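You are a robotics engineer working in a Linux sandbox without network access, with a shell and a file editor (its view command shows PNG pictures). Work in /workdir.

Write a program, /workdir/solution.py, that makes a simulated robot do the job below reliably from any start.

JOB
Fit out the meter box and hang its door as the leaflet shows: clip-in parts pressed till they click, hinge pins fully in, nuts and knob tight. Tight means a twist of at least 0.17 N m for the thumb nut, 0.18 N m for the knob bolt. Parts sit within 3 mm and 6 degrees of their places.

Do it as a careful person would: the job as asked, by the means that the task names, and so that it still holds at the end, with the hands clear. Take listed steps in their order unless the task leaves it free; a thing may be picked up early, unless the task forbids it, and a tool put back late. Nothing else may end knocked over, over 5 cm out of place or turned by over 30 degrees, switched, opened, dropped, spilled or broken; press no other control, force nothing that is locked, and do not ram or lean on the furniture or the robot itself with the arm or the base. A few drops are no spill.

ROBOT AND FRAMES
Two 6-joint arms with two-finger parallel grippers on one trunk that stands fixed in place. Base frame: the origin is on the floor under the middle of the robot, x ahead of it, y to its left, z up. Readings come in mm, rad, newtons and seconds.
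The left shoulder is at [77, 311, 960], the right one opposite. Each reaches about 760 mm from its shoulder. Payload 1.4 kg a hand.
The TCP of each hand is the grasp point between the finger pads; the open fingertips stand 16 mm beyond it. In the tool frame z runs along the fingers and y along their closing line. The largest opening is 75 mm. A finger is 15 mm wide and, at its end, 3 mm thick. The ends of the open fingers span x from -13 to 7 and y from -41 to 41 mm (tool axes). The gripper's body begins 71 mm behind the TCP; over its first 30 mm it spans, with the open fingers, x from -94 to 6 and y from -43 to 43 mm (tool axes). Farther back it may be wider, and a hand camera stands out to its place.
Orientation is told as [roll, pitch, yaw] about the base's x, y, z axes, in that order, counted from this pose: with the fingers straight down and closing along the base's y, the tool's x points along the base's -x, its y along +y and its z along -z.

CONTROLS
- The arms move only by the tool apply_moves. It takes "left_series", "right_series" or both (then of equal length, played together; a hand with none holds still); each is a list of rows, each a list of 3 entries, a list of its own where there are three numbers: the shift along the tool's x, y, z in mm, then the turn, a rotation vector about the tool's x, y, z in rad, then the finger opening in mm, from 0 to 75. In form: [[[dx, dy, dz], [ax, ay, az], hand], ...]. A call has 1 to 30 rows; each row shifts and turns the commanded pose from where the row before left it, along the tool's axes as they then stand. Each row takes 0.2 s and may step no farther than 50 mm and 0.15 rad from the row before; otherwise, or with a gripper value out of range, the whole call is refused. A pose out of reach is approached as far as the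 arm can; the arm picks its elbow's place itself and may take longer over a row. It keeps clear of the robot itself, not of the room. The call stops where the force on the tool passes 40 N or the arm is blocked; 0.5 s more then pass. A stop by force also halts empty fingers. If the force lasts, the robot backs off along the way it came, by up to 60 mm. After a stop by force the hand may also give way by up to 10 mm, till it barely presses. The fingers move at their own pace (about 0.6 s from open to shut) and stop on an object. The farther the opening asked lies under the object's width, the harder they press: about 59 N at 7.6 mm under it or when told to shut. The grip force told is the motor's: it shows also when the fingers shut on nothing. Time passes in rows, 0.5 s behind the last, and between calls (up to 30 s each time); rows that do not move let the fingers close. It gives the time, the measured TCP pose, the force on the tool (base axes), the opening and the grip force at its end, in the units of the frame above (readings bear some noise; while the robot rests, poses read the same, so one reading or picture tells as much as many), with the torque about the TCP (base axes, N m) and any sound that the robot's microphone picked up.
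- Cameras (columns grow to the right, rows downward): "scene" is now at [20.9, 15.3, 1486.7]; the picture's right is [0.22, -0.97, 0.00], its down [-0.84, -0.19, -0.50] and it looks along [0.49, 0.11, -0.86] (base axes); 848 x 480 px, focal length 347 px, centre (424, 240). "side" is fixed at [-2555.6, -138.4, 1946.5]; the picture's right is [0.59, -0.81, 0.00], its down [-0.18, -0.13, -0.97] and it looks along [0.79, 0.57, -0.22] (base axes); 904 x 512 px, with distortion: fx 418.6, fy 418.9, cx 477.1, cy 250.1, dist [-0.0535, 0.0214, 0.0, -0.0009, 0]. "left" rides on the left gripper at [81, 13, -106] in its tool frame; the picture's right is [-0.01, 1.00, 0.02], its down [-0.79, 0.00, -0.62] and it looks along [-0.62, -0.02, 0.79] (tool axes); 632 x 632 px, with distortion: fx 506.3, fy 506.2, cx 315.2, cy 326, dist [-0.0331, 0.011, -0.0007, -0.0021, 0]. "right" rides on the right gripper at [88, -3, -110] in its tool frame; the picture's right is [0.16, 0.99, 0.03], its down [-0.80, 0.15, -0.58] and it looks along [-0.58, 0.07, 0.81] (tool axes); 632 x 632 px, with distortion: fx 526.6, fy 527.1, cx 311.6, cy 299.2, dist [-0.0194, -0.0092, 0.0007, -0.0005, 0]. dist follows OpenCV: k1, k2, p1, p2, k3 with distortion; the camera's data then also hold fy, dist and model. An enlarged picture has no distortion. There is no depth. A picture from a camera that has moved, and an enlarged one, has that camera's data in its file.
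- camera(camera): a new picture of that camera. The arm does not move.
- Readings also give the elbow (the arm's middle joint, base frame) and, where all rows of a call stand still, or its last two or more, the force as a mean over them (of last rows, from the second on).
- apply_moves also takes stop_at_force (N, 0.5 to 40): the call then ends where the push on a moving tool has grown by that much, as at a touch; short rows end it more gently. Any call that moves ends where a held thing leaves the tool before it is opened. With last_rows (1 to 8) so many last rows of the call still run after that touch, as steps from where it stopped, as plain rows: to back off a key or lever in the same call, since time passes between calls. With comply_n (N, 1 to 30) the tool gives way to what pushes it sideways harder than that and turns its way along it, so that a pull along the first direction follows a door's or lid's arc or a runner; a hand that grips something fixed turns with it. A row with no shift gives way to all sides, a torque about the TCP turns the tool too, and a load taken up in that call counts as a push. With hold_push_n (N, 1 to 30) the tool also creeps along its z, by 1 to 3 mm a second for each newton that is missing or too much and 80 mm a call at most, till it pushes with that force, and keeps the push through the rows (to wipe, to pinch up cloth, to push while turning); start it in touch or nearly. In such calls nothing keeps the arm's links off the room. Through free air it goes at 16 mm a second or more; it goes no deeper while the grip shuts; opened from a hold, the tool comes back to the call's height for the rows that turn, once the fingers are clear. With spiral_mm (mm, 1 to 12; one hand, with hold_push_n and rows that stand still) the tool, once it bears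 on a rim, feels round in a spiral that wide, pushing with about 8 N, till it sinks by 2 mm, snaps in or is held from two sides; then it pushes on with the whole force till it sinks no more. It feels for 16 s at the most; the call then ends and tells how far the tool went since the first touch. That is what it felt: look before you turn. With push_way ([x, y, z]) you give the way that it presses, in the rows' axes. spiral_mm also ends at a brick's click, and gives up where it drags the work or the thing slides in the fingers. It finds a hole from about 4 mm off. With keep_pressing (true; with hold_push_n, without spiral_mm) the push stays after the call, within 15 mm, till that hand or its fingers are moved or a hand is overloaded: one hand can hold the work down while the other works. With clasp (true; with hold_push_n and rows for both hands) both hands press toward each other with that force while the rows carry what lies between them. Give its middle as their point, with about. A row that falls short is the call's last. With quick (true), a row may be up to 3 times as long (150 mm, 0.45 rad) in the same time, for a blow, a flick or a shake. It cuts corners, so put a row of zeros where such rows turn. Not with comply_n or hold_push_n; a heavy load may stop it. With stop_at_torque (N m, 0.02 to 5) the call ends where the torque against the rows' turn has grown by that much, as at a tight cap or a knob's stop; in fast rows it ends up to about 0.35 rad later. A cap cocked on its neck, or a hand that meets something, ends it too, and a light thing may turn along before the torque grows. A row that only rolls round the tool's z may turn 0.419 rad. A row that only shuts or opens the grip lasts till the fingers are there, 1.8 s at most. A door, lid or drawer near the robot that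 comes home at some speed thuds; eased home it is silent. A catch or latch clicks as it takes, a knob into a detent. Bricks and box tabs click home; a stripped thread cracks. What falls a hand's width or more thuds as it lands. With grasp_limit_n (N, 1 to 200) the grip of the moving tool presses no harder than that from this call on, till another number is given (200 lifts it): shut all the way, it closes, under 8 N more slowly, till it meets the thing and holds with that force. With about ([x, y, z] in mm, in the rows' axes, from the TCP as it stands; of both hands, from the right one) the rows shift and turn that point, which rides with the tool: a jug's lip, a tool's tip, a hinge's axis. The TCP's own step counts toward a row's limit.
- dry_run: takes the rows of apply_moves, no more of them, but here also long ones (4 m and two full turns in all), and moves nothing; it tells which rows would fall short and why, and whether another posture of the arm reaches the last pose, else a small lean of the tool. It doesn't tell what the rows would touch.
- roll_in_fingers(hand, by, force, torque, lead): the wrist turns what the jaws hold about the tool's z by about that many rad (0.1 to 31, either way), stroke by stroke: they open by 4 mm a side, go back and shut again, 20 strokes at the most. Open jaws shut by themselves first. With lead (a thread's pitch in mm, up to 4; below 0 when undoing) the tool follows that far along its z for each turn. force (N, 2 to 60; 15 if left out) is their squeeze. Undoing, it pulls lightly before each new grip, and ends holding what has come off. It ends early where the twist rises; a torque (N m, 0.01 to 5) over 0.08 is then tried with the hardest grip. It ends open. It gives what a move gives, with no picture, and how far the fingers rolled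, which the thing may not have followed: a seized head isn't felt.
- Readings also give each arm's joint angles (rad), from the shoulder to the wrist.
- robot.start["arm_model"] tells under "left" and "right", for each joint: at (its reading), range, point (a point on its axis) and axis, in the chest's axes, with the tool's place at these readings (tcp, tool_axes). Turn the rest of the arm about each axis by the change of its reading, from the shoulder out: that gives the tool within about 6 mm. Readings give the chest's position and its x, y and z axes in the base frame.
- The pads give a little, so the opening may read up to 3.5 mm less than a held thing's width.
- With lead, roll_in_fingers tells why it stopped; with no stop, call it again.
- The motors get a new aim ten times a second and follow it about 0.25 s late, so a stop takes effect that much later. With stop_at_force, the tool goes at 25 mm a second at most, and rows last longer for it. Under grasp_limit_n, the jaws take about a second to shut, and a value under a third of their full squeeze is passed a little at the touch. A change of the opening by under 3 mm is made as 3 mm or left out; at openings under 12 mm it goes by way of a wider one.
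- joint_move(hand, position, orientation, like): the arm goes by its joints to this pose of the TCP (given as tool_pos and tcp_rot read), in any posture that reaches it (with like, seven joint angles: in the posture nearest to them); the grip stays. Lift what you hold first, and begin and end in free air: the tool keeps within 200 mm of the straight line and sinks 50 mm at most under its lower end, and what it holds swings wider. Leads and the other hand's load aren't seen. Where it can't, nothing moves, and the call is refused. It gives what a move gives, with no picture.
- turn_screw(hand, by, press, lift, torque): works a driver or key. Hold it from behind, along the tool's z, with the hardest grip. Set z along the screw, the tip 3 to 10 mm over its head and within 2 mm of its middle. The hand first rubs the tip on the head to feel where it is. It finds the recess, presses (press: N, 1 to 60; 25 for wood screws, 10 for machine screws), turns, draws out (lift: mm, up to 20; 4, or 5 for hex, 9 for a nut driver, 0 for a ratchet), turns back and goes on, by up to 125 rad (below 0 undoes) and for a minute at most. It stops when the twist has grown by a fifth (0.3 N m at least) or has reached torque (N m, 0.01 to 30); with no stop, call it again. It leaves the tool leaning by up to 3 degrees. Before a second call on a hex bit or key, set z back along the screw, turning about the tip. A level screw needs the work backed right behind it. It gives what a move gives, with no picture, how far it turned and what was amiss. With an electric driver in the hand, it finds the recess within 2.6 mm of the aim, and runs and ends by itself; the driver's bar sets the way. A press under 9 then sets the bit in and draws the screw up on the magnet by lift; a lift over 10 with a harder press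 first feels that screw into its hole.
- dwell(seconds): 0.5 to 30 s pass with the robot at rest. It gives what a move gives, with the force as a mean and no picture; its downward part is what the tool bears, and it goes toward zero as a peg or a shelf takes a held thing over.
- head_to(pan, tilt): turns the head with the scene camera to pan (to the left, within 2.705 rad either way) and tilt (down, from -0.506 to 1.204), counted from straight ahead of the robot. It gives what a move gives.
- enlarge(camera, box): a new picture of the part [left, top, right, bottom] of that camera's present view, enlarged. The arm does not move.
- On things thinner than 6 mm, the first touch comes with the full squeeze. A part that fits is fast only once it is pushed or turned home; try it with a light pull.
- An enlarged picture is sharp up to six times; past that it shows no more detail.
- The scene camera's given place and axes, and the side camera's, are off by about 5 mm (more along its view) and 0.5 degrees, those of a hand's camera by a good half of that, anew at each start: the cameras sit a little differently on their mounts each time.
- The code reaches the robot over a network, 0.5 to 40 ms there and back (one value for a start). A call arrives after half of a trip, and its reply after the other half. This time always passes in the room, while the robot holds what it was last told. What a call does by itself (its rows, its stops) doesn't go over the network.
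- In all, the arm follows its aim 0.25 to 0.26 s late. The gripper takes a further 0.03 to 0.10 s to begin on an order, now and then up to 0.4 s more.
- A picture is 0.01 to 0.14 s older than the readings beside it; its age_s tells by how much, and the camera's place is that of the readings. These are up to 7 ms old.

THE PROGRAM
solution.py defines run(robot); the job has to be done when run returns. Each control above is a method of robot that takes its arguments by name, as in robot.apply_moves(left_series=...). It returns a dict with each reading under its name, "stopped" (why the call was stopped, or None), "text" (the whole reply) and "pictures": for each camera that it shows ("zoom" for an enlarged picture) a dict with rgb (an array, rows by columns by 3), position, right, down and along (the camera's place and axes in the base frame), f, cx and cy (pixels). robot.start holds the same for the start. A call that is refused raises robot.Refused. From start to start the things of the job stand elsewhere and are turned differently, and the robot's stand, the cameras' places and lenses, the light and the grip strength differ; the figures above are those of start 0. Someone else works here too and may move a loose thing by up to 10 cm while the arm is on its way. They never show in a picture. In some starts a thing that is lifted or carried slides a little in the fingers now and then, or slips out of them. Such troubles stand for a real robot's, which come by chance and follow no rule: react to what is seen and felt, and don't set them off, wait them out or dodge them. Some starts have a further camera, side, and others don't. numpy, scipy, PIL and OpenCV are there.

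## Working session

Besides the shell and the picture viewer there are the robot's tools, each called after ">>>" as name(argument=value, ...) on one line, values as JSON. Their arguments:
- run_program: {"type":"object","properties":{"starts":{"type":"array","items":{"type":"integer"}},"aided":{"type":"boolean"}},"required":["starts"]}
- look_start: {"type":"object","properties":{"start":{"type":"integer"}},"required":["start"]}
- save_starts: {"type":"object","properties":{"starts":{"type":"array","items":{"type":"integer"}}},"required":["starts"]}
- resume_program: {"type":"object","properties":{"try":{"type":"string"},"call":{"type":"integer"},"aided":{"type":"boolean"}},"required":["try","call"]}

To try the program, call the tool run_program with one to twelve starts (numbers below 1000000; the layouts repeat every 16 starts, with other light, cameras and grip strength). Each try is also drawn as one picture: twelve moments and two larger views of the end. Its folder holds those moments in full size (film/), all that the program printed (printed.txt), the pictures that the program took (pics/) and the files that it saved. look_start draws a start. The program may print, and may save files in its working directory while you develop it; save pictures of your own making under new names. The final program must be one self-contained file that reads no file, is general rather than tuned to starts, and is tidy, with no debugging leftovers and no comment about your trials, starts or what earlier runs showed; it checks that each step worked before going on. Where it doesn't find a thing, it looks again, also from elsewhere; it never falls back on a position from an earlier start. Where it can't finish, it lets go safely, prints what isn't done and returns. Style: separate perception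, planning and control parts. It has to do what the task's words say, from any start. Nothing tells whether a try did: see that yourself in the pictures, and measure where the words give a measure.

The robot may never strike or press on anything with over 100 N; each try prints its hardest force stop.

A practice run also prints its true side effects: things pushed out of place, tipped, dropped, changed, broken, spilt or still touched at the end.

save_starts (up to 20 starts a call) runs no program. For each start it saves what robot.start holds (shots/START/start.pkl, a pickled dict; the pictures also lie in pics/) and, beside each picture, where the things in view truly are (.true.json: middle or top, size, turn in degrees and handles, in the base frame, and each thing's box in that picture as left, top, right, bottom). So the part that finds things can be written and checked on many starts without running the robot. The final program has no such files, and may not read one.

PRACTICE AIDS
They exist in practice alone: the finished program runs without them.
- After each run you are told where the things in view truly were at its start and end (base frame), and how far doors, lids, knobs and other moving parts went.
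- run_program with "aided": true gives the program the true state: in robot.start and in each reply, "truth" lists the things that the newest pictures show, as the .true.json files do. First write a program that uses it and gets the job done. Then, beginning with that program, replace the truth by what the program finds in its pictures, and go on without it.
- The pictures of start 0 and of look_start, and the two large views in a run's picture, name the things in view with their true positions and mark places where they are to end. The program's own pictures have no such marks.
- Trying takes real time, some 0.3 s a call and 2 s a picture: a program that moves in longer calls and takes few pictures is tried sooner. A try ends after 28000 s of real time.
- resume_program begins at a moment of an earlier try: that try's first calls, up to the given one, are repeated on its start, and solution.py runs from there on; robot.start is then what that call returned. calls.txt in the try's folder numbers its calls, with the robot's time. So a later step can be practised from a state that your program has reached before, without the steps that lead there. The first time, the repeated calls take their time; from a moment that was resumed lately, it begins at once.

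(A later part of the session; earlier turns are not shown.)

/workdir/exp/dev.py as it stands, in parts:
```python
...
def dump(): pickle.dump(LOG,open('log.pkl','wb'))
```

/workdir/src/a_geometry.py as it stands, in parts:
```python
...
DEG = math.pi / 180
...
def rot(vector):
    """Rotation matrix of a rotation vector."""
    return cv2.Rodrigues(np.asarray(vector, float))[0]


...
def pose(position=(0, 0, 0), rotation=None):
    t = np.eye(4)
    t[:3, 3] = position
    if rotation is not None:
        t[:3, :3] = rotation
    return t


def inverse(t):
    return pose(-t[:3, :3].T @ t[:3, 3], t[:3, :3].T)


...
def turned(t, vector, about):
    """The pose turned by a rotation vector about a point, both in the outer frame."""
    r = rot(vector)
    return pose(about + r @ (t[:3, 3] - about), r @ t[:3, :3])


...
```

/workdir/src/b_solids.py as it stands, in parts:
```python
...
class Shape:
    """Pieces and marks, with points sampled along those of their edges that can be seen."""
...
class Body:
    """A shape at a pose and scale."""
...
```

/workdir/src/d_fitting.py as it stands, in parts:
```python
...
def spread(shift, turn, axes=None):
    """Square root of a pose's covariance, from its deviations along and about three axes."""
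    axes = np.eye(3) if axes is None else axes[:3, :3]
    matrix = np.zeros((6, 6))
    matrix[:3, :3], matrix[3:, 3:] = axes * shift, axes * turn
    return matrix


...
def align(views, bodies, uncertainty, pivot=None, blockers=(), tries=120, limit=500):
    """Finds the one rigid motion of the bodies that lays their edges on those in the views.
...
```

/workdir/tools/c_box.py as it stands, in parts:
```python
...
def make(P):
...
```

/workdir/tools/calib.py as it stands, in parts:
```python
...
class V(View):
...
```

```bash
cd /workdir && cat src/d_fitting.py exp/dev.py
```

```text
# ======================================================================================
# Perception, part 1: fitting solid models to the edges in pictures.
# ======================================================================================

class View:
    """A picture without distortion, with the pose of its camera (x right, y down, z ahead)."""

    def __init__(self, picture, place=None):
        self.rgb, self.f = picture["rgb"], float(picture["f"])
        self.centre = np.array([picture["cx"], picture["cy"]]) - 0.5
        self.size = np.array(self.rgb.shape[1::-1])
        if picture.get("dist") is not None:
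            wanted = np.array([[self.f, 0, self.centre[0]], [0, self.f, self.centre[1]], [0, 0, 1]])
            lens = wanted.copy()
            lens[1, 1] = picture["fy"]
            maps = cv2.initUndistortRectifyMap(lens, np.array(picture["dist"], float), None, wanted,
                                               self.rgb.shape[1::-1], cv2.CV_32FC1)
            self.rgb = cv2.remap(self.rgb, *maps, cv2.INTER_CUBIC, borderMode=cv2.BORDER_REPLICATE)
        self.pose = camera_pose(picture) if place is None else place
        self.blockers = []
        self._tensor = None

    @property
    def eye(self):
        return self.pose[:3, 3]

    def project(self, points):
        local = (np.asarray(points, float) - self.eye) @ self.pose[:3, :3]
        return local[..., :2] / np.maximum(local[..., 2:], 1e-3) * self.f + self.centre

    def ray(self, pixel):
        flat = (np.asarray(pixel, float) - self.centre) / self.f
        return unit(np.concatenate([flat, np.ones_like(flat[..., :1])], -1)) @ self.pose[:3, :3].T

    def at_height(self, pixel, z):
        ray = self.ray(pixel)
        return self.eye + ray * (z - self.eye[2]) / ray[..., 2:]

    def shows(self, pixels, border=4):
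        return ((pixels > border) & (pixels < self.size - 1 - border)).all(-1)

    def pixels_per_mm(self, point):
        return self.f / max((point - self.eye) @ self.pose[:3, 2], 1.0)

    @property
    def tensor(self):
        """Products of the colour gradient's components, relative to the brightness round about."""
        if self._tensor is None:
            image = cv2.GaussianBlur(self.rgb.astype(np.float32), (0, 0), 0.7)
            gx, gy = cv2.Sobel(image, -1, 1, 0, scale=0.125), cv2.Sobel(image, -1, 0, 1, scale=0.125)
            total = np.ones((1, 3))
            light = (cv2.blur(cv2.transform(image, total / 3), (25, 25)) + 30) ** 2
            self._tensor = cv2.merge([cv2.transform(p, total) / light for p in (gx * gx, gx * gy, gy * gy)])
        return self._tensor

    def edge_profiles(self, pixels, normals, reach):
        """Along each normal, pixel by pixel: how good an edge peaks there (0 to 1), and its exact offset."""
        steps = np.arange(-reach - 1, reach + 2, dtype=np.float32)
        tangents = normals[:, ::-1] * [1, -1]
        line = pixels[:, None] + normals[:, None] * steps[:, None]
        t = sum(cv2.remap(self.tensor, (line + side * tangents[:, None]).astype(np.float32), None,
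                          cv2.INTER_LINEAR, borderMode=cv2.BORDER_REPLICATE) for side in (-2, 0, 2)) / 3
        nx, ny = normals[:, :1].astype(np.float32), normals[:, 1:].astype(np.float32)
        across = np.maximum(t[..., 0] * nx * nx + 2 * t[..., 1] * nx * ny + t[..., 2] * ny * ny, 0)
        strength = np.sqrt(np.maximum(across - 5 * (t[..., 0] + t[..., 2] - across), 0))[:, 1:-1]
        slope = np.sqrt(across)
        before, here, after = slope[:, :-2], slope[:, 1:-1], slope[:, 2:]
        peak = (here > before) & (here >= after)
        offsets = steps[1:-1] + peak * 0.5 * (before - after) / np.minimum(before - 2 * here + after, -1e-9)
        strength = np.maximum(strength - 0.004, 0)
        rival = ndimage.maximum_filter1d(here, 9, axis=1)
        return peak * strength / (0.7 * strength + 0.3 * rival + 0.025), offsets


def camera_pose(picture):
    u, _, vt = np.linalg.svd(np.column_stack([picture["right"], picture["down"], picture["along"]]))
    return pose(picture["position"], u @ vt)


def spread(shift, turn, axes=None):
    """Square root of a pose's covariance, from its deviations along and about three axes."""
    axes = np.eye(3) if axes is None else axes[:3, :3]
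    matrix = np.zeros((6, 6))
    matrix[:3, :3], matrix[3:, 3:] = axes * shift, axes * turn
    return matrix


def twist_pose(twist, pivot):
    """The motion that turns about the pivot by the twist's last three numbers and shifts by its first three."""
    return shifted(turned(np.eye(4), twist[3:], pivot), twist[:3])


def pose_twist(motion, pivot):
    return np.concatenate([apply(motion, pivot) - pivot, rotvec(motion)])


class EdgeSet:
    """The edge samples of some bodies that one view should show, and how they move with a twist."""

    def __init__(self, view, bodies, blockers, pivot, limit):
        found = [np.zeros((0, 8))]
        for number, body in enumerate(bodies):
            index, points, weights = body.visible_edges(view.eye)
            tangents = body.shape.tangents[index] @ body.pose[:3, :3].T
            found.append(np.column_stack([points, tangents, weights, np.full(len(index), number)]))
        found = np.vstack(found)
        found = found[view.shows(view.project(found[:, :3]))]
        found = found[thin_out(len(found), 2 * limit)]
        for number, other in enumerate([*bodies, *blockers, *view.blockers]):
            found = found[(found[:, 7] == number) | ~other.hides(found[:, :3], view.eye)]
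        found = found[thin_out(len(found), limit)]
        self.points, self.weights = found[:, :3], found[:, 6]
        self.pixels = view.project(self.points)
        self.normals = unit(view.project(self.points + 0.1 * found[:, 3:6]) - self.pixels)[:, ::-1] * [-1, 1]
        local = (self.points - view.eye) @ view.pose[:3, :3]
        depth = -np.sum(self.normals * local[:, :2], 1) / local[:, 2]
        gain = (np.column_stack([self.normals, depth]) * view.f / local[:, 2:]) @ view.pose[:3, :3].T
        self.slopes = np.hstack([gain, np.cross(self.points - pivot, gain)])


def thin_out(count, limit):
    return np.arange(count) if count <= limit else np.linspace(0, count - 1, limit).astype(int)


class Fit:
    """What `align` found: the motion, the share of edges that agree, and the information about the twist."""

    def __init__(self, twist, pivot, score, information, samples):
        self.twist, self.pivot, self.motion = twist, pivot, twist_pose(twist, pivot)
        self.score, self.information, self.samples = score, information, samples


def _attraction(quality, offsets, width):
    """For each place on each profile: the pull of the best edge near by, and that edge's offset."""
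    pull, target = np.zeros_like(quality), offsets.copy()
    count = quality.shape[1]
    reach = min(int(2.2 * width) + 1, count - 1)
    for step in range(-reach, reach + 1):
        source, here = slice(max(step, 0), count + min(step, 0)), slice(max(-step, 0), count + min(-step, 0))
        candidate = quality[:, source] * np.float32(math.exp(-0.5 * (step / width) ** 2))
        np.copyto(target[:, here], offsets[:, source], where=candidate > pull[:, here])
        np.maximum(pull[:, here], candidate, out=pull[:, here])
    return pull, target


def _descend(slopes, weights, quality, offsets, centre, tries, widths):
    """Iterated edge matching from many first guesses at once, on the linearised problem."""
    count, size = slopes.shape
    reach = quality.shape[1] // 2
    rows = np.arange(count) * quality.shape[1] + reach
    products = (slopes[:, :, None] * slopes[:, None, :]).reshape(count, -1)
    for width in widths:
        pull, target = _attraction(quality, offsets, width)
        for _ in range(3):
            where = rows + np.clip(np.rint(tries @ slopes.T), -reach, reach).astype(int)
            gain = pull.ravel()[where] * (weights * min(1.0, 60 / weights.sum()) / width ** 2)
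            matrix = (gain @ products).reshape(-1, size, size) + np.eye(size)
            tries = np.linalg.solve(matrix, ((gain * target.ravel()[where]) @ slopes - centre)[..., None])[..., 0]
        where = rows + np.clip(np.rint(tries @ slopes.T), -reach, reach).astype(int)
        agreement = pull.ravel()[where] * weights
        merit = agreement.sum(1) / weights.sum() - 0.003 * np.sum((tries + centre) ** 2, 1)
        order = np.argsort(-merit)[:max(1, len(tries) // 2)]
        tries = tries[order]
    return tries[0], agreement[order[0]]


def align(views, bodies, uncertainty, pivot=None, blockers=(), tries=120, limit=500):
    """Finds the one rigid motion of the bodies that lays their edges on those in the views.

    `uncertainty` (6 x n, see `spread`) tells how far the twist about the pivot may be from zero.
    """
    pivot = bodies[0].middle if pivot is None else pivot
    random = np.random.default_rng(0)
    state = np.zeros(uncertainty.shape[1])
    for scatter, count in ((1.2, tries), (0.3, tries // 4), (0.0, 1)):
        motion = twist_pose(uncertainty @ state, pivot)
        moved = [body.at(motion @ body.pose) for body in bodies]
        sets = [EdgeSet(view, moved, blockers, apply(motion, pivot), limit if count == 1 else limit // 2)
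                for view in views]
        slopes, weights = np.vstack([s.slopes for s in sets]), np.concatenate([s.weights for s in sets])
        if weights.sum() < 5:
            return Fit(np.zeros(6), pivot, 0.0, np.zeros((6, 6)), 0)
        wander = scatter * float(np.percentile(np.linalg.norm(slopes @ uncertainty, axis=1), 80))
        reach = int(min(2.5 * wander + 6, 150))
        profiles = [view.edge_profiles(s.pixels, s.normals, reach) for view, s in zip(views, sets) if len(s.pixels)]
        guesses = scatter * random.standard_normal((max(count, 1), len(state)))
        guesses[0] = 0
        widths = [w for w in (12.0, 6.0, 3.0) if w < wander] + [1.8, 1.2]
        step, agreement = _descend(slopes @ uncertainty, weights, np.vstack([p[0] for p in profiles]),
                                   np.vstack([p[1] for p in profiles]), state, guesses, widths)
        state += step
    information = slopes.T @ (slopes * agreement[:, None]) * min(1.0, 60 / weights.sum())
    return Fit(uncertainty @ state, pivot, float(agreement.sum() / weights.sum()), information, len(weights))

import pickle, time
class DevArm:
    def __init__(s,robot,hand):
        s.r=robot; s.h=hand; s.last=robot.start; s.cmd=s.read(); s.w=75
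    def read(s): return pose_from_reading(s.last[s.h+'_tool_pos'],s.last[s.h+'_tcp_rot'])
    def jm(s,T):
        s.last=s.r.joint_move(hand=s.h,position=list(map(float,T[:3,3])),orientation=angles_of(T)); s.cmd=T.copy(); return s.last
    def path(s,poses,w=None,**kw):
        if w is not None: s.w=w
        rows=[]
        for T in poses:
            d=inverse(s.cmd)@T; rows.append([d[:3,3].tolist(),rotvec(d).tolist(),s.w]); s.cmd=T.copy()
        for i in range(0,len(rows),30):
            s.last=s.r.apply_moves(**{s.h+'_series':rows[i:i+30]},**kw)
            if s.last['stopped']: print('STOP',s.last['stopped']); break
        return s.last
    def line(s,T,w=None,step=35,**kw):
        d,a=gap(s.cmd,T); n=max(1,math.ceil(d/step),math.ceil(a/0.14)); A=s.cmd.copy()
        return s.path([blend(A,T,(i+1)/n) for i in range(n)],w,**kw)
    def joints(s,T,w=None):
        q0,_=solve_joints(s.h,s.cmd); q1,m=solve_joints(s.h,T); n=1
        while True:
            P=[s.cmd]+[forward(s.h,q0+(q1-q0)*(i+1)/n) for i in range(n)]
            g=np.array([gap(a,b) for a,b in zip(P,P[1:])]).max(0)
            if g[0]<45 and g[1]<0.145: break
            n+=1
            if n>200: raise Exception('no path')
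        return s.path(P[1:],w)
def tool(p,yaw=0,tilt=0):
    return pose(p,rot(yaw*DEG*Z)@rot(-tilt*DEG*Y)@TOOL_DOWN)
def campose(c): return pose(c['position'],np.column_stack([c['right'],c['down'],c['along']]))
LOG=[]
def snap(robot,cam,box=None,arms=(),tag=''):
    r=robot.camera(camera=cam) if box is None else robot.enlarge(camera=cam,box=[int(round(np.clip(b,0,m))) for b,m in zip(box,(848,480)*2 if cam=='scene' else (632,)*4)])
    p=dict(list(r['pictures'].values())[0]); p['cam']=cam; p['tag']=tag; p['truth']=r.get('truth'); p['zoom']=box is not None
    p['arms']={a.h:dict(cmd=a.cmd.copy(),read=a.read(),last={k:v for k,v in a.last.items() if k not in('pictures','text')}) for a in arms}
    LOG.append(p); return p
def dump(): pickle.dump(LOG,open('log.pkl','wb'))
```

```bash
cd /workdir && cat tools/calib.py tools/c_box.py tools/sheet.py exp/e2.py
```

```text
"""dev bundle adjustment of shape parameters + per-view poses"""
import sys,pickle,re; sys.path[:0]=['/workdir/src','/workdir/tools']
G={}
for f in ('a_geometry','b_solids','d_fitting'): exec(open(f'/workdir/src/{f}.py').read(),G)
globals().update({k:v for k,v in G.items() if not k.startswith('__')})
from sheet import sheet
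np.set_printoptions(precision=2,suppress=True,linewidth=200)
class V(View):
    def __init__(s,p): View.__init__(s,p); s.p=p; s.mask=None
def finger_masks(L):
    M={}
    for h in HANDS:
        st=np.array([V(p).rgb.max(2) for p in L if p['cam']==h and not p['zoom'] and p['tag']!='grip'])
        M[h]=cv2.dilate((np.percentile(st,80,axis=0)<100).astype(np.uint8),np.ones((9,9)))>0; M[h][530:]=True
    return M
def edges(v,b,others=()):
    idx,P,w=b.visible_edges(v.eye); uv=v.project(P); h,wd=v.rgb.shape[:2]
    ok=(uv>4).all(1)&(uv<[wd-5,h-5]).all(1)
    for o in others: ok&=~o.hides(P,v.eye)
    if v.mask is not None: ok[ok]&=~v.mask[uv[ok,1].astype(int),uv[ok,0].astype(int)]
    idx,P,w,uv=idx[ok],P[ok],w[ok],uv[ok]
    t=unit(v.project(P+0.1*b.shape.tangents[idx]@b.pose[:3,:3].T)-uv); return idx,P,w,uv,np.column_stack([-t[:,1],t[:,0]])
def peaks(v,uv,n,R): return v.edge_profiles(uv,n,R)[::-1]
def rows(v,b,R,sig,others=()):
    idx,P,w,uv,n=edges(v,b,others); off,st=peaks(v,uv,n,R)
    sc=st*np.exp(-0.5*(off/sig)**2); k=sc.argmax(1); i=np.arange(len(k)); r=off[i,k]; ww=w*sc[i,k]
    Q=(P-v.eye)@v.pose[:3,:3]; g=np.column_stack([n,-np.sum(n*Q[:,:2],1)/Q[:,2]])*(v.f/Q[:,2:]); g=g@v.pose[:3,:3].T
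    return idx,P,g,r,ww,ww.sum()/w.sum()
def fit(v,b,sigs=(10,7,5,3,3,2,2,1.2,1.2,1.2),prior=(10,0.1)):
    for sg in sigs:
        idx,P,g,r,w,q=rows(v,b,int(2.5*sg)+1,sg); c=b.middle; J=np.hstack([g,np.cross(P-c,g)])
        d=np.linalg.solve(J.T@(J*w[:,None])/sg**2/10+np.diag([prior[0]**-2]*3+[prior[1]**-2]*3),J.T@(w*r)/sg**2/10); b=b.at(shifted(turned(b.pose,d[3:],c),d[:3]))
    return b,q
def draw(v,bs,zoom=1,others=()):
    im=cv2.resize(v.rgb,None,fx=zoom,fy=zoom,interpolation=cv2.INTER_CUBIC)
    for b in bs:
        idx,P,w,uv,n=edges(v,b,others)
        for u,m in zip((uv+.5)*zoom-.5,n):
            t=np.array([m[1],-m[0]])*1.0; cv2.line(im,tuple(((u-t)*16).astype(int)),tuple(((u+t)*16).astype(int)),(255,0,255),1,cv2.LINE_AA,4)
    return im
class Par(dict):
    def __call__(s,name,val=None,sd=2.0):
        if name not in s: s[name]=float(val); s.sd[name]=sd; s.v0[name]=float(val)
        return s[name]
    def __init__(s): s.sd={}; s.v0={}
def corners_of(items): return np.vstack([i.corners for i in items if isinstance(i,Piece)]+[i.corners for i in items if isinstance(i,Mark)])
def bundle(make,P,obs,sigs=(5,4,3,3,2,2,1.5,1.2,1.2,1.2),spacing=2.0,others=lambda i,b:()):
    """obs: list of [view, pose, scale]"""
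    for sg in sigs:
        sh=Shape(make(P),spacing); names=list(P); D=[]
        for k in names:
            P[k]+=0.01; D.append((corners_of(make(P))-sh.corners)/0.01); P[k]-=0.01
        D=np.array(D); m=len(names); n=m+6*len(obs); H=np.zeros((n,n)); rhs=np.zeros(n); Q=[]
        for i,(v,T,s) in enumerate(obs):
            b=Body(sh,T,s); k=max(1,v.f/1200) if v.p['cam']!='scene' else 1
            idx,Pw,g,r,w,q=rows(v,b,int(2.5*sg*k)+1,sg*k,others(i,b)); Q.append(q); w=w/(sg*k)**2/3
            dP=D[:,sh.ends[idx,0]]*(1-sh.share[idx])+D[:,sh.ends[idx,1]]*sh.share[idx]
            J=np.hstack([np.einsum('knj,nj->nk',dP,g@T[:3,:3])*s,g,np.cross(Pw-b.middle,g)]); j=np.r_[:m,m+6*i:m+6*i+6]
            H[np.ix_(j,j)]+=J.T@(J*w[:,None]); rhs[j]+=J.T@(w*r)
        sd=np.array([P.sd[k] for k in names]); H[np.diag_indices(n)]+=np.r_[sd**-2,np.tile([1e-2]*3+[100]*3,len(obs))]; rhs[:m]+=np.array([P.v0[k]-P[k] for k in names])/sd**2
        d=np.linalg.solve(H,rhs)
        for k,x in zip(names,d): P[k]+=x
        for i,o in enumerate(obs): e=d[m+6*i:m+6*i+6]; o[1]=shifted(turned(o[1],e[3:],Body(sh,o[1],o[2]).middle),e[:3])
    C=np.sqrt(np.diag(np.linalg.inv(H)))
    print(' '.join(f'{k}={P[k]:.2f}({c:.1f})' for k,c in zip(names,C))); print('q',np.round(Q,2))
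    return Shape(make(P),spacing)
from calib import *
ALONG_X=pose(rotation=rot(Y*math.pi/2))
def make(P):
    W,D,H,t=P('W',253,0.001),P('D',195),P('H',57.2),P('t',1.5,.001); F=P('floor',1.5)
    it=fence((0,0),(W-2*t,D-2*t),t,(0,H),'steel')+[block(W-2*t,D-2*t,(0,F),'steel',weight=0)]
    rh=P('rh',8)
    for y in (P('r1',-10.2),P('r2',64)): it.append(block(P('rl',220),(y-P('rw',12)/2,y+P('rw')/2),(F,rh),'steel',weight=.5))
    for sx in (-1,1):
        at=(sx*P('sx',88),P('r1'))
        it+=[drum(P('sr',2.6,0.01),(rh,P('sh',17)),'steel',at,12),drum(P('sr2',1.8),(P('sh'),P('sh2',22)),'steel',at,12)]
        it.append(Mark(circle(P('hr',8),F,(sx*P('hx',85),P('hy',-65,5))),'hole'))
        for x0,x1 in ((P('k0',88.4),P('k1',100)),(P('k2',117.4),P('k3',129))):
            it.append(drum(P('kr',5.5),sorted((sx*x0,sx*x1)),'steel',(-P('kz',60,5),P('ky',108,5)),16).moved(ALONG_X))
    it.append(Mark(circle(P('hr2',5.5),F,(P('hx2',-41,5),P('hy'))),'hole'))
    it.append(block(P('tw',21),(-D/2+t,P('ty',-70)),(P('tz',57)-4,P('tz')),'steel'))
    it.append(Mark(circle(P('thr',3),P('tz'),(0,P('thy',-80)),12),'hole'))
    return it
if __name__=='__main__':
    P=Par(); sh=Shape(make(P),4); L=pickle.load(open('/workdir/data/views5.pkl','rb')); s=268/260
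    T=pose([635.6,113.3,757],rot(Z*(-84.7*DEG)))
    obs=[];ids=[]; M=finger_masks(L)
    for i,p in enumerate(L):
        if p['tag'] in('box','holes 8','hinge 7','hinge 10'):
            v=V(p); b=Body(sh,T,s)
            if p['cam']=='scene': f=align([v],[b],spread(4,0.01)); T2=f.motion@T
            elif p['zoom']:
                if len(edges(v,b.at(T2))[0])<60: continue
                f=align([v],[b.at(T2)],spread(1,0.005)); T2=f.motion@T2
            else: v.mask=M[p['cam']]; f=align([v],[b],spread(6,0.06),p['arms'][p['cam']]['read'][:3,3],tries=300); T2=f.motion@T
            if f.score>0.36: obs.append([v,T2,s]); ids.append(i)
            print(i,'%.2f'%f.score,end=', ')
    for p in L: p['rgb']=None
    sh=bundle(make,P,obs,sigs=(2,2,1.5,1.5,1.2,1.2,1,1,1,1,1,1),spacing=3)
    sel=[0,1,15,35]+[k for k,i in enumerate(ids) if i in(87,89,93,106,208)]
    sheet([draw(obs[k][0],[Body(sh,*obs[k][1:])])[:,:632] for k in sel],3,'/tmp/s.jpg',[ids[k] for k in sel])
    pickle.dump((P,{i:o[1] for i,o in zip(ids,obs)}),open('/workdir/data/boxfit5.pkl','wb'))
import sys,pickle,numpy as np,cv2
def sheet(ims,cols,out,labels=None,size=None):
    h=max(i.shape[0] for i in ims); w=max(i.shape[1] for i in ims)
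    if size: 
        k=size/w; ims=[cv2.resize(i,None,fx=k,fy=k,interpolation=cv2.INTER_AREA if k<1 else cv2.INTER_CUBIC) for i in ims]; h=max(i.shape[0] for i in ims); w=max(i.shape[1] for i in ims)
    rows=(len(ims)+cols-1)//cols; S=np.zeros((rows*h,cols*w,3),np.uint8)
    for k,i in enumerate(ims):
        y,x=k//cols*h,k%cols*w; S[y:y+i.shape[0],x:x+i.shape[1]]=i
        if labels: cv2.putText(S,str(labels[k]),(x+4,y+16),0,0.55,(0,0,0),3);cv2.putText(S,str(labels[k]),(x+4,y+16),0,0.55,(0,255,255),1)
    cv2.imwrite(out,S[:,:,::-1])
if __name__=='__main__':
    L=pickle.load(open(sys.argv[1],'rb')); cols=int(sys.argv[2]); size=int(sys.argv[3]); idx=[int(a) for a in sys.argv[4:]]
    sheet([L[i]['rgb'] for i in idx],cols,'/tmp/s.jpg',[f"{i} {L[i]['tag']}" for i in idx],size)
GP=np.array([[x,y,z] for x,z in ((0,16),(-13,16),(-94,-71),(110,-100),(85,-80),(-94,-200),(0,-200)) for y in (-60,60)],float)
def run(robot):
    try: run2(robot)
    finally: dump()
def run2(robot):
    L,R=DevArm(robot,'left'),DevArm(robot,'right')
    park={'left':tool([190,470,1000],30),'right':tool([190,-370,1000],-10)}
    mount={a.h:inverse(a.read())@campose(robot.start['pictures'][a.h]) for a in (L,R)}
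    for a in (L,R): a.joints(park[a.h])
    robot.head_to(pan=0.08,tilt=0.92)
    c=snap(robot,'scene',arms=(L,R)); truth=c['truth']
    door=[t for t in truth if t['name']=='case door'][0]['centre']
    box=np.array([door[0]+10,door[1]-290,780])
    def zoom(c,p,r,tag,cam,extra=0):
        P=apply(inverse(campose(c)),p); uv=P[:2]/P[2]*c['f']+[c['cx'],c['cy']]; w=r/P[2]*c['f']+extra
        return snap(robot,cam,[uv[0]-w,uv[1]-w,uv[0]+w,uv[1]+w],arms=(L,R),tag=tag)
    zoom(c,box,135,'box','scene')
    rng=np.random.default_rng(0)
    def view(a,p,dist,zs,yaws=(-110,110),tilts=(-25,40)):
        for i in range(5000):
            T=tool([0,0,0],rng.uniform(*yaws),rng.uniform(*tilts)); T=T@pose(rotation=rot(X*rng.normal()*0.25))
            q=apply(T@mount[a.h],unit([0,-0.22,1])*rng.uniform(*dist)); T[:3,3]=p-q
            if solve_joints(a.h,T)[1]>0.08 and apply(T,GP)[:,2].min()>zs and apply(T,GP)[:,0].max()<box[0]+100: return T
    for a in (L,R):
        for k in range(30):
            T=view(a,box,(270,380),885)
            a.joints(T); a.line(T); snap(robot,a.h,arms=(L,R),tag='box')
            if k%10==0:
                for d in ([15,0,0],[-15,0,0],[0,15,0],[0,-15,0]):
                    a.line(T@pose(d,rot(Z*0.1*np.sign(d[0]+d[1]))));a.line(T); snap(robot,a.h,arms=(L,R),tag='box')
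        items=[(t['name'],np.array(t['centre']),max(t['size'])*.6) for t in truth if (t['centre'][1]>0)==(a.h=='left')]
        if a.h=='left':
            pins=np.mean([t['centre'] for t in truth if t['name']=='hinge pin'],0); items.append(('rack',pins+[10,-50,0],50))
            items+=[('hinge',box+[105,110,40],40),('holes',box+[-70,60,-20],60)]
        else: items+=[('hinge',box+[105,-110,40],40)]
        for i,(n,p,r) in enumerate(items):
            for yaws,tilts in (((-120,-50),(-25,25)),((-20,20),(-40,-10) if n=='holes' else (10,35)),((50,120),(-25,25))):
                T=view(a,p,(200,320),875,yaws,tilts)
                if T is None: continue
                a.joints(T); a.line(T); c2=snap(robot,a.h,arms=(L,R),tag=f'{n} {i}')
                zoom(c2,p,r,f'{n} {i}',a.h,35)
        a.joints(park[a.h])
        for i,(n,p,r) in enumerate(items): zoom(c,p,max(r,95),f'{n} {i}','scene')
    for yaw,tilt,w in ((0,0,75),(90,0,75),(-90,0,30),(-60,60,0),(-90,80,75)):
        T=tool([330,100,1050],yaw,tilt); print(solve_joints('left',T)); L.joints(T,w); L.line(T); zoom(c,apply(T,[-20,0,-90]),140,'grip','scene'); snap(robot,'left',arms=(L,R),tag='grip')
    dump()
```

View /workdir/data/scene5.jpg

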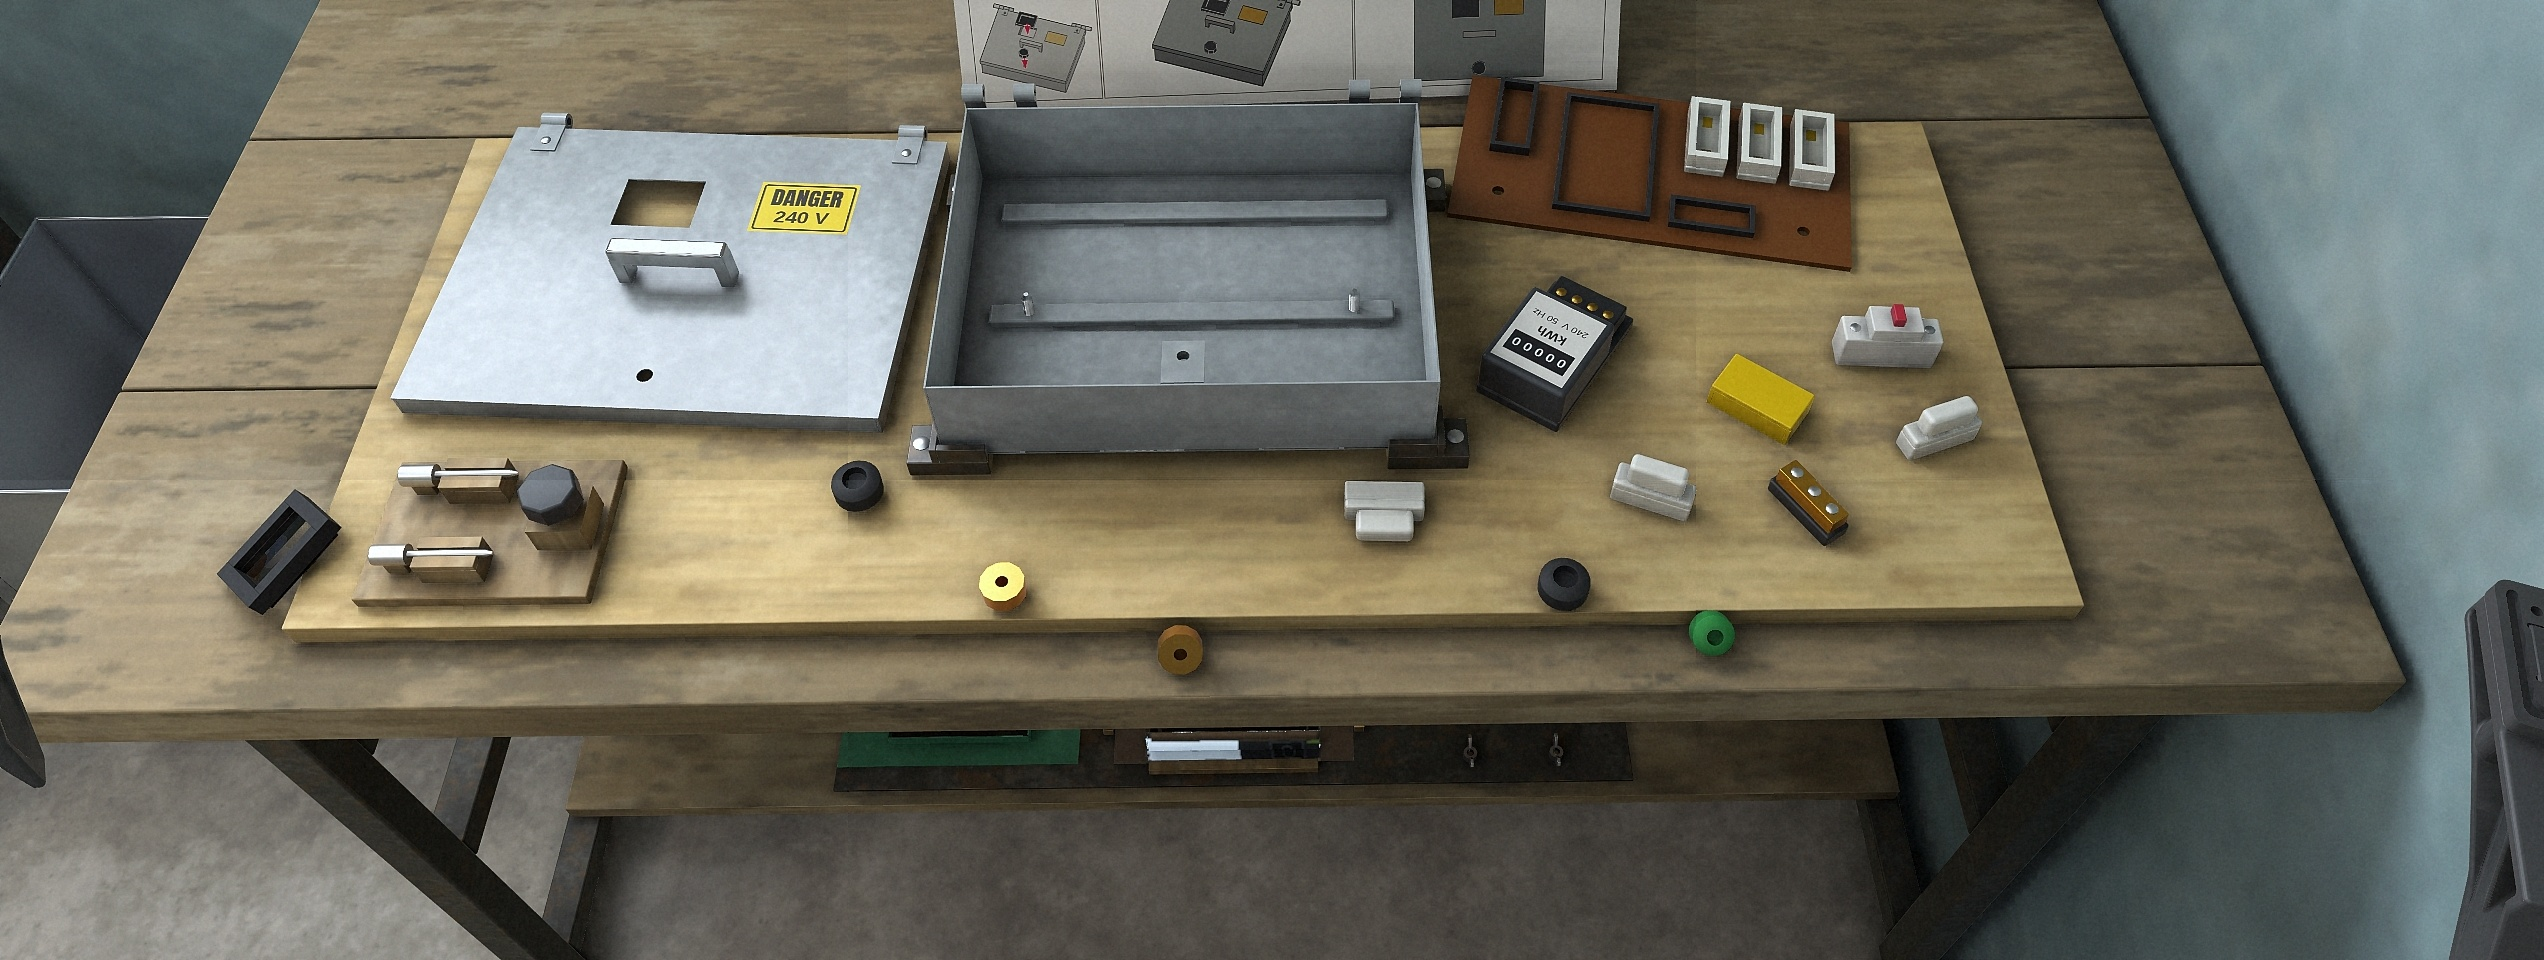

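View /workdir/start0/pics/000_scene.png

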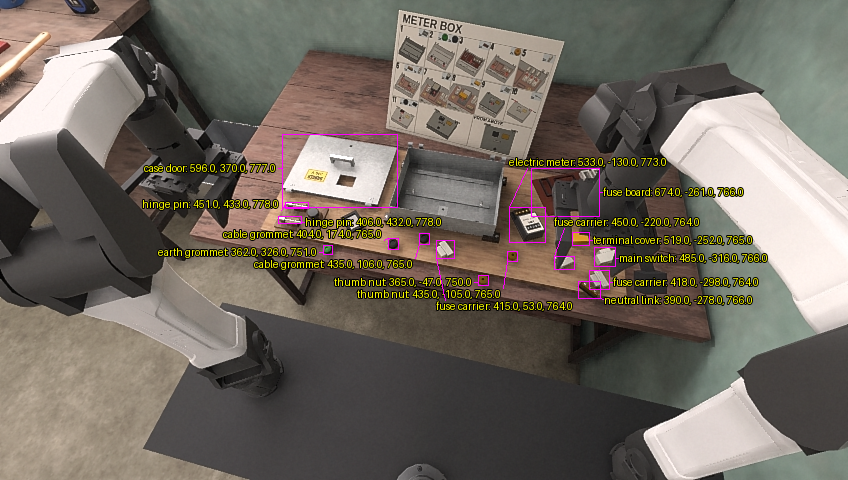

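```bash
cd /workdir && export OMP_NUM_THREADS=1 && cat > tools/a_err.py <<'EOF'
from calib import *
from c_box import make
from scipy.optimize import least_squares
P,_=pickle.load(open('/workdir/data/boxfit5.pkl','rb')); sh=Shape(make(P),4)
out={}
for n,s,T in ((5,268/260,pose([635.6,113.3,757],rot(Z*(-84.7*DEG)))),(0,256/260,None)):
    L=pickle.load(open(f'/workdir/data/views{n}.pkl','rb'))
    if T is None:
        best=None
        for yaw in (-100,-95,-90,-85,-80):
            T0=pose([600,78,757],rot(Z*yaw*DEG)); f=align([V(L[0])],[Body(sh,T0,s)],spread([15,15,2],[.01,.01,.05]),tries=300)
            if best is None or f.score>best[0]: best=(f.score,f.motion@T0)
        T=best[1]; f=align([V(L[1])],[Body(sh,T,s)],spread(3,.01)); T=f.motion@T; print(f.score,T)
    rec=[]
    for i,p in enumerate(L):
        if p['tag']=='box' and p['cam']!='scene' and not p['zoom']:
            v=V(p); a=p['arms'][p['cam']]; best=None
            for k in range(4):
                T0=T if k==0 else turned(T,np.random.normal(size=3)*0.05,a['read'][:3,3])
                f=align([v],[Body(sh,T0,s)],spread(8,0.06),a['read'][:3,3],tries=400)
                if best is None or f.score>best[0]: best=(f.score,f.motion@T0)
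                if f.score>0.42: break
            f=align([v],[Body(sh,best[1],s)],spread(3,0.01),tries=8); T2=f.motion@best[1]
            rec.append(dict(i=i,h=p['cam'],score=f.score,box_in_cam=inverse(v.pose)@T2,cam=v.pose,read=a['read'],cmd=a['cmd'],last=a['last'],info=f.information,T2=T2,pivot=f.pivot))
            print(i,p['cam'][0],'%.2f'%f.score,end=', ')
    out[n]=(T,rec); del L
pickle.dump(out,open('/workdir/data/err.pkl','wb'))
EOF
cd tools && time python a_err.py
```

```text
2 l 0.59, 3 l 0.56, 4 l 0.59, 5 l 0.58, 6 l 0.57, 7 l 0.53, 8 l 0.61, 9 l 0.55, 10 l 0.54, 11 l 0.55, 12 l 0.55, 13 l 0.54, 14 l 0.55, 15 l 0.48, 16 l 0.55, 17 l 0.57, 18 l 0.56, 19 l 0.54, 20 l 0.54, 21 l 0.54, 22 l 0.55, 23 l 0.57, 24 l 0.53, 25 l 0.55, 26 l 0.53, 27 l 0.54, 28 l 0.53, 29 l 0.57, 30 l 0.50, 31 l 0.50, 32 l 0.51, 33 l 0.52, 34 l 0.49, 35 l 0.57, 36 l 0.53, 37 l 0.56, 38 l 0.55, 39 l 0.52, 40 l 0.54, 41 l 0.52, 42 l 0.51, 43 l 0.49, 105 r 0.56, 106 r 0.57, 107 r 0.53, 108 r 0.56, 109 r 0.55, 110 r 0.47, 111 r 0.55, 112 r 0.55, 113 r 0.56, 114 r 0.52, 115 r 0.56, 116 r 0.57, 117 r 0.57, 118 r 0.51, 119 r 0.56, 120 r 0.57, 121 r 0.51, 122 r 0.55, 123 r 0.52, 124 r 0.53, 125 r 0.48, 126 r 0.54, 127 r 0.51, 128 r 0.54, 129 r 0.55, 130 r 0.56, 131 r 0.50, 132 r 0.47, 133 r 0.50, 134 r 0.53, 135 r 0.51, 136 r 0.49, 137 r 0.51, 138 r 0.56, 139 r 0.58, 140 r 0.57, 141 r 0.49, 142 r 0.49, 143 r 0.55, 144 r 0.51, 145 r 0.55, 146 r 0.54, 0.44327337045864157 [[  0.01   1.    -0.02 568.59]
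 [ -1.     0.01  -0.    79.98]
 [ -0.     0.02   1.   762.62]
 [  0.     0.     0.     1.  ]]
2 l 0.54, 3 l 0.53, 4 l 0.53, 5 l 0.52, 6 l 0.51, 7 l 0.61, 8 l 0.58, 9 l 0.48, 10 l 0.54, 11 l 0.52, 12 l 0.55, 13 l 0.56, 14 l 0.54, 15 l 0.54, 16 l 0.53, 17 l 0.53, 18 l 0.53, 19 l 0.53, 20 l 0.52, 21 l 0.59, 22 l 0.51, 23 l 0.56, 24 l 0.53, 25 l 0.50, 26 l 0.55, 27 l 0.52, 28 l 0.56, 29 l 0.49, 30 l 0.57, 31 l 0.58, 32 l 0.57, 33 l 0.58, 34 l 0.59, 35 l 0.56, 36 l 0.53, 37 l 0.52, 38 l 0.54, 39 l 0.58, 40 l 0.54, 41 l 0.56, 42 l 0.60, 43 l 0.49, 112 r 0.57, 113 r 0.56, 114 r 0.55, 115 r 0.56, 116 r 0.56, 117 r 0.54, 118 r 0.54, 119 r 0.55, 120 r 0.48, 121 r 0.56, 122 r 0.53, 123 r 0.56, 124 r 0.57, 125 r 0.53, 126 r 0.57, 127 r 0.60, 128 r 0.60, 129 r 0.58, 130 r 0.58, 131 r 0.61, 132 r 0.56, 133 r 0.55, 134 r 0.61, 135 r 0.53, 136 r 0.58, 137 r 0.57, 138 r 0.55, 139 r 0.56, 140 r 0.55, 141 r 0.55, 142 r 0.54, 143 r 0.55, 144 r 0.55, 145 r 0.52, 146 r 0.57, 147 r 0.56, 148 r 0.56, 149 r 0.53, 150 r 0.53, 151 r 0.54, 152 r 0.57, 153 r 0.58, 
real	0m12.536s
user	0m12.221s
sys	0m0.943s
```

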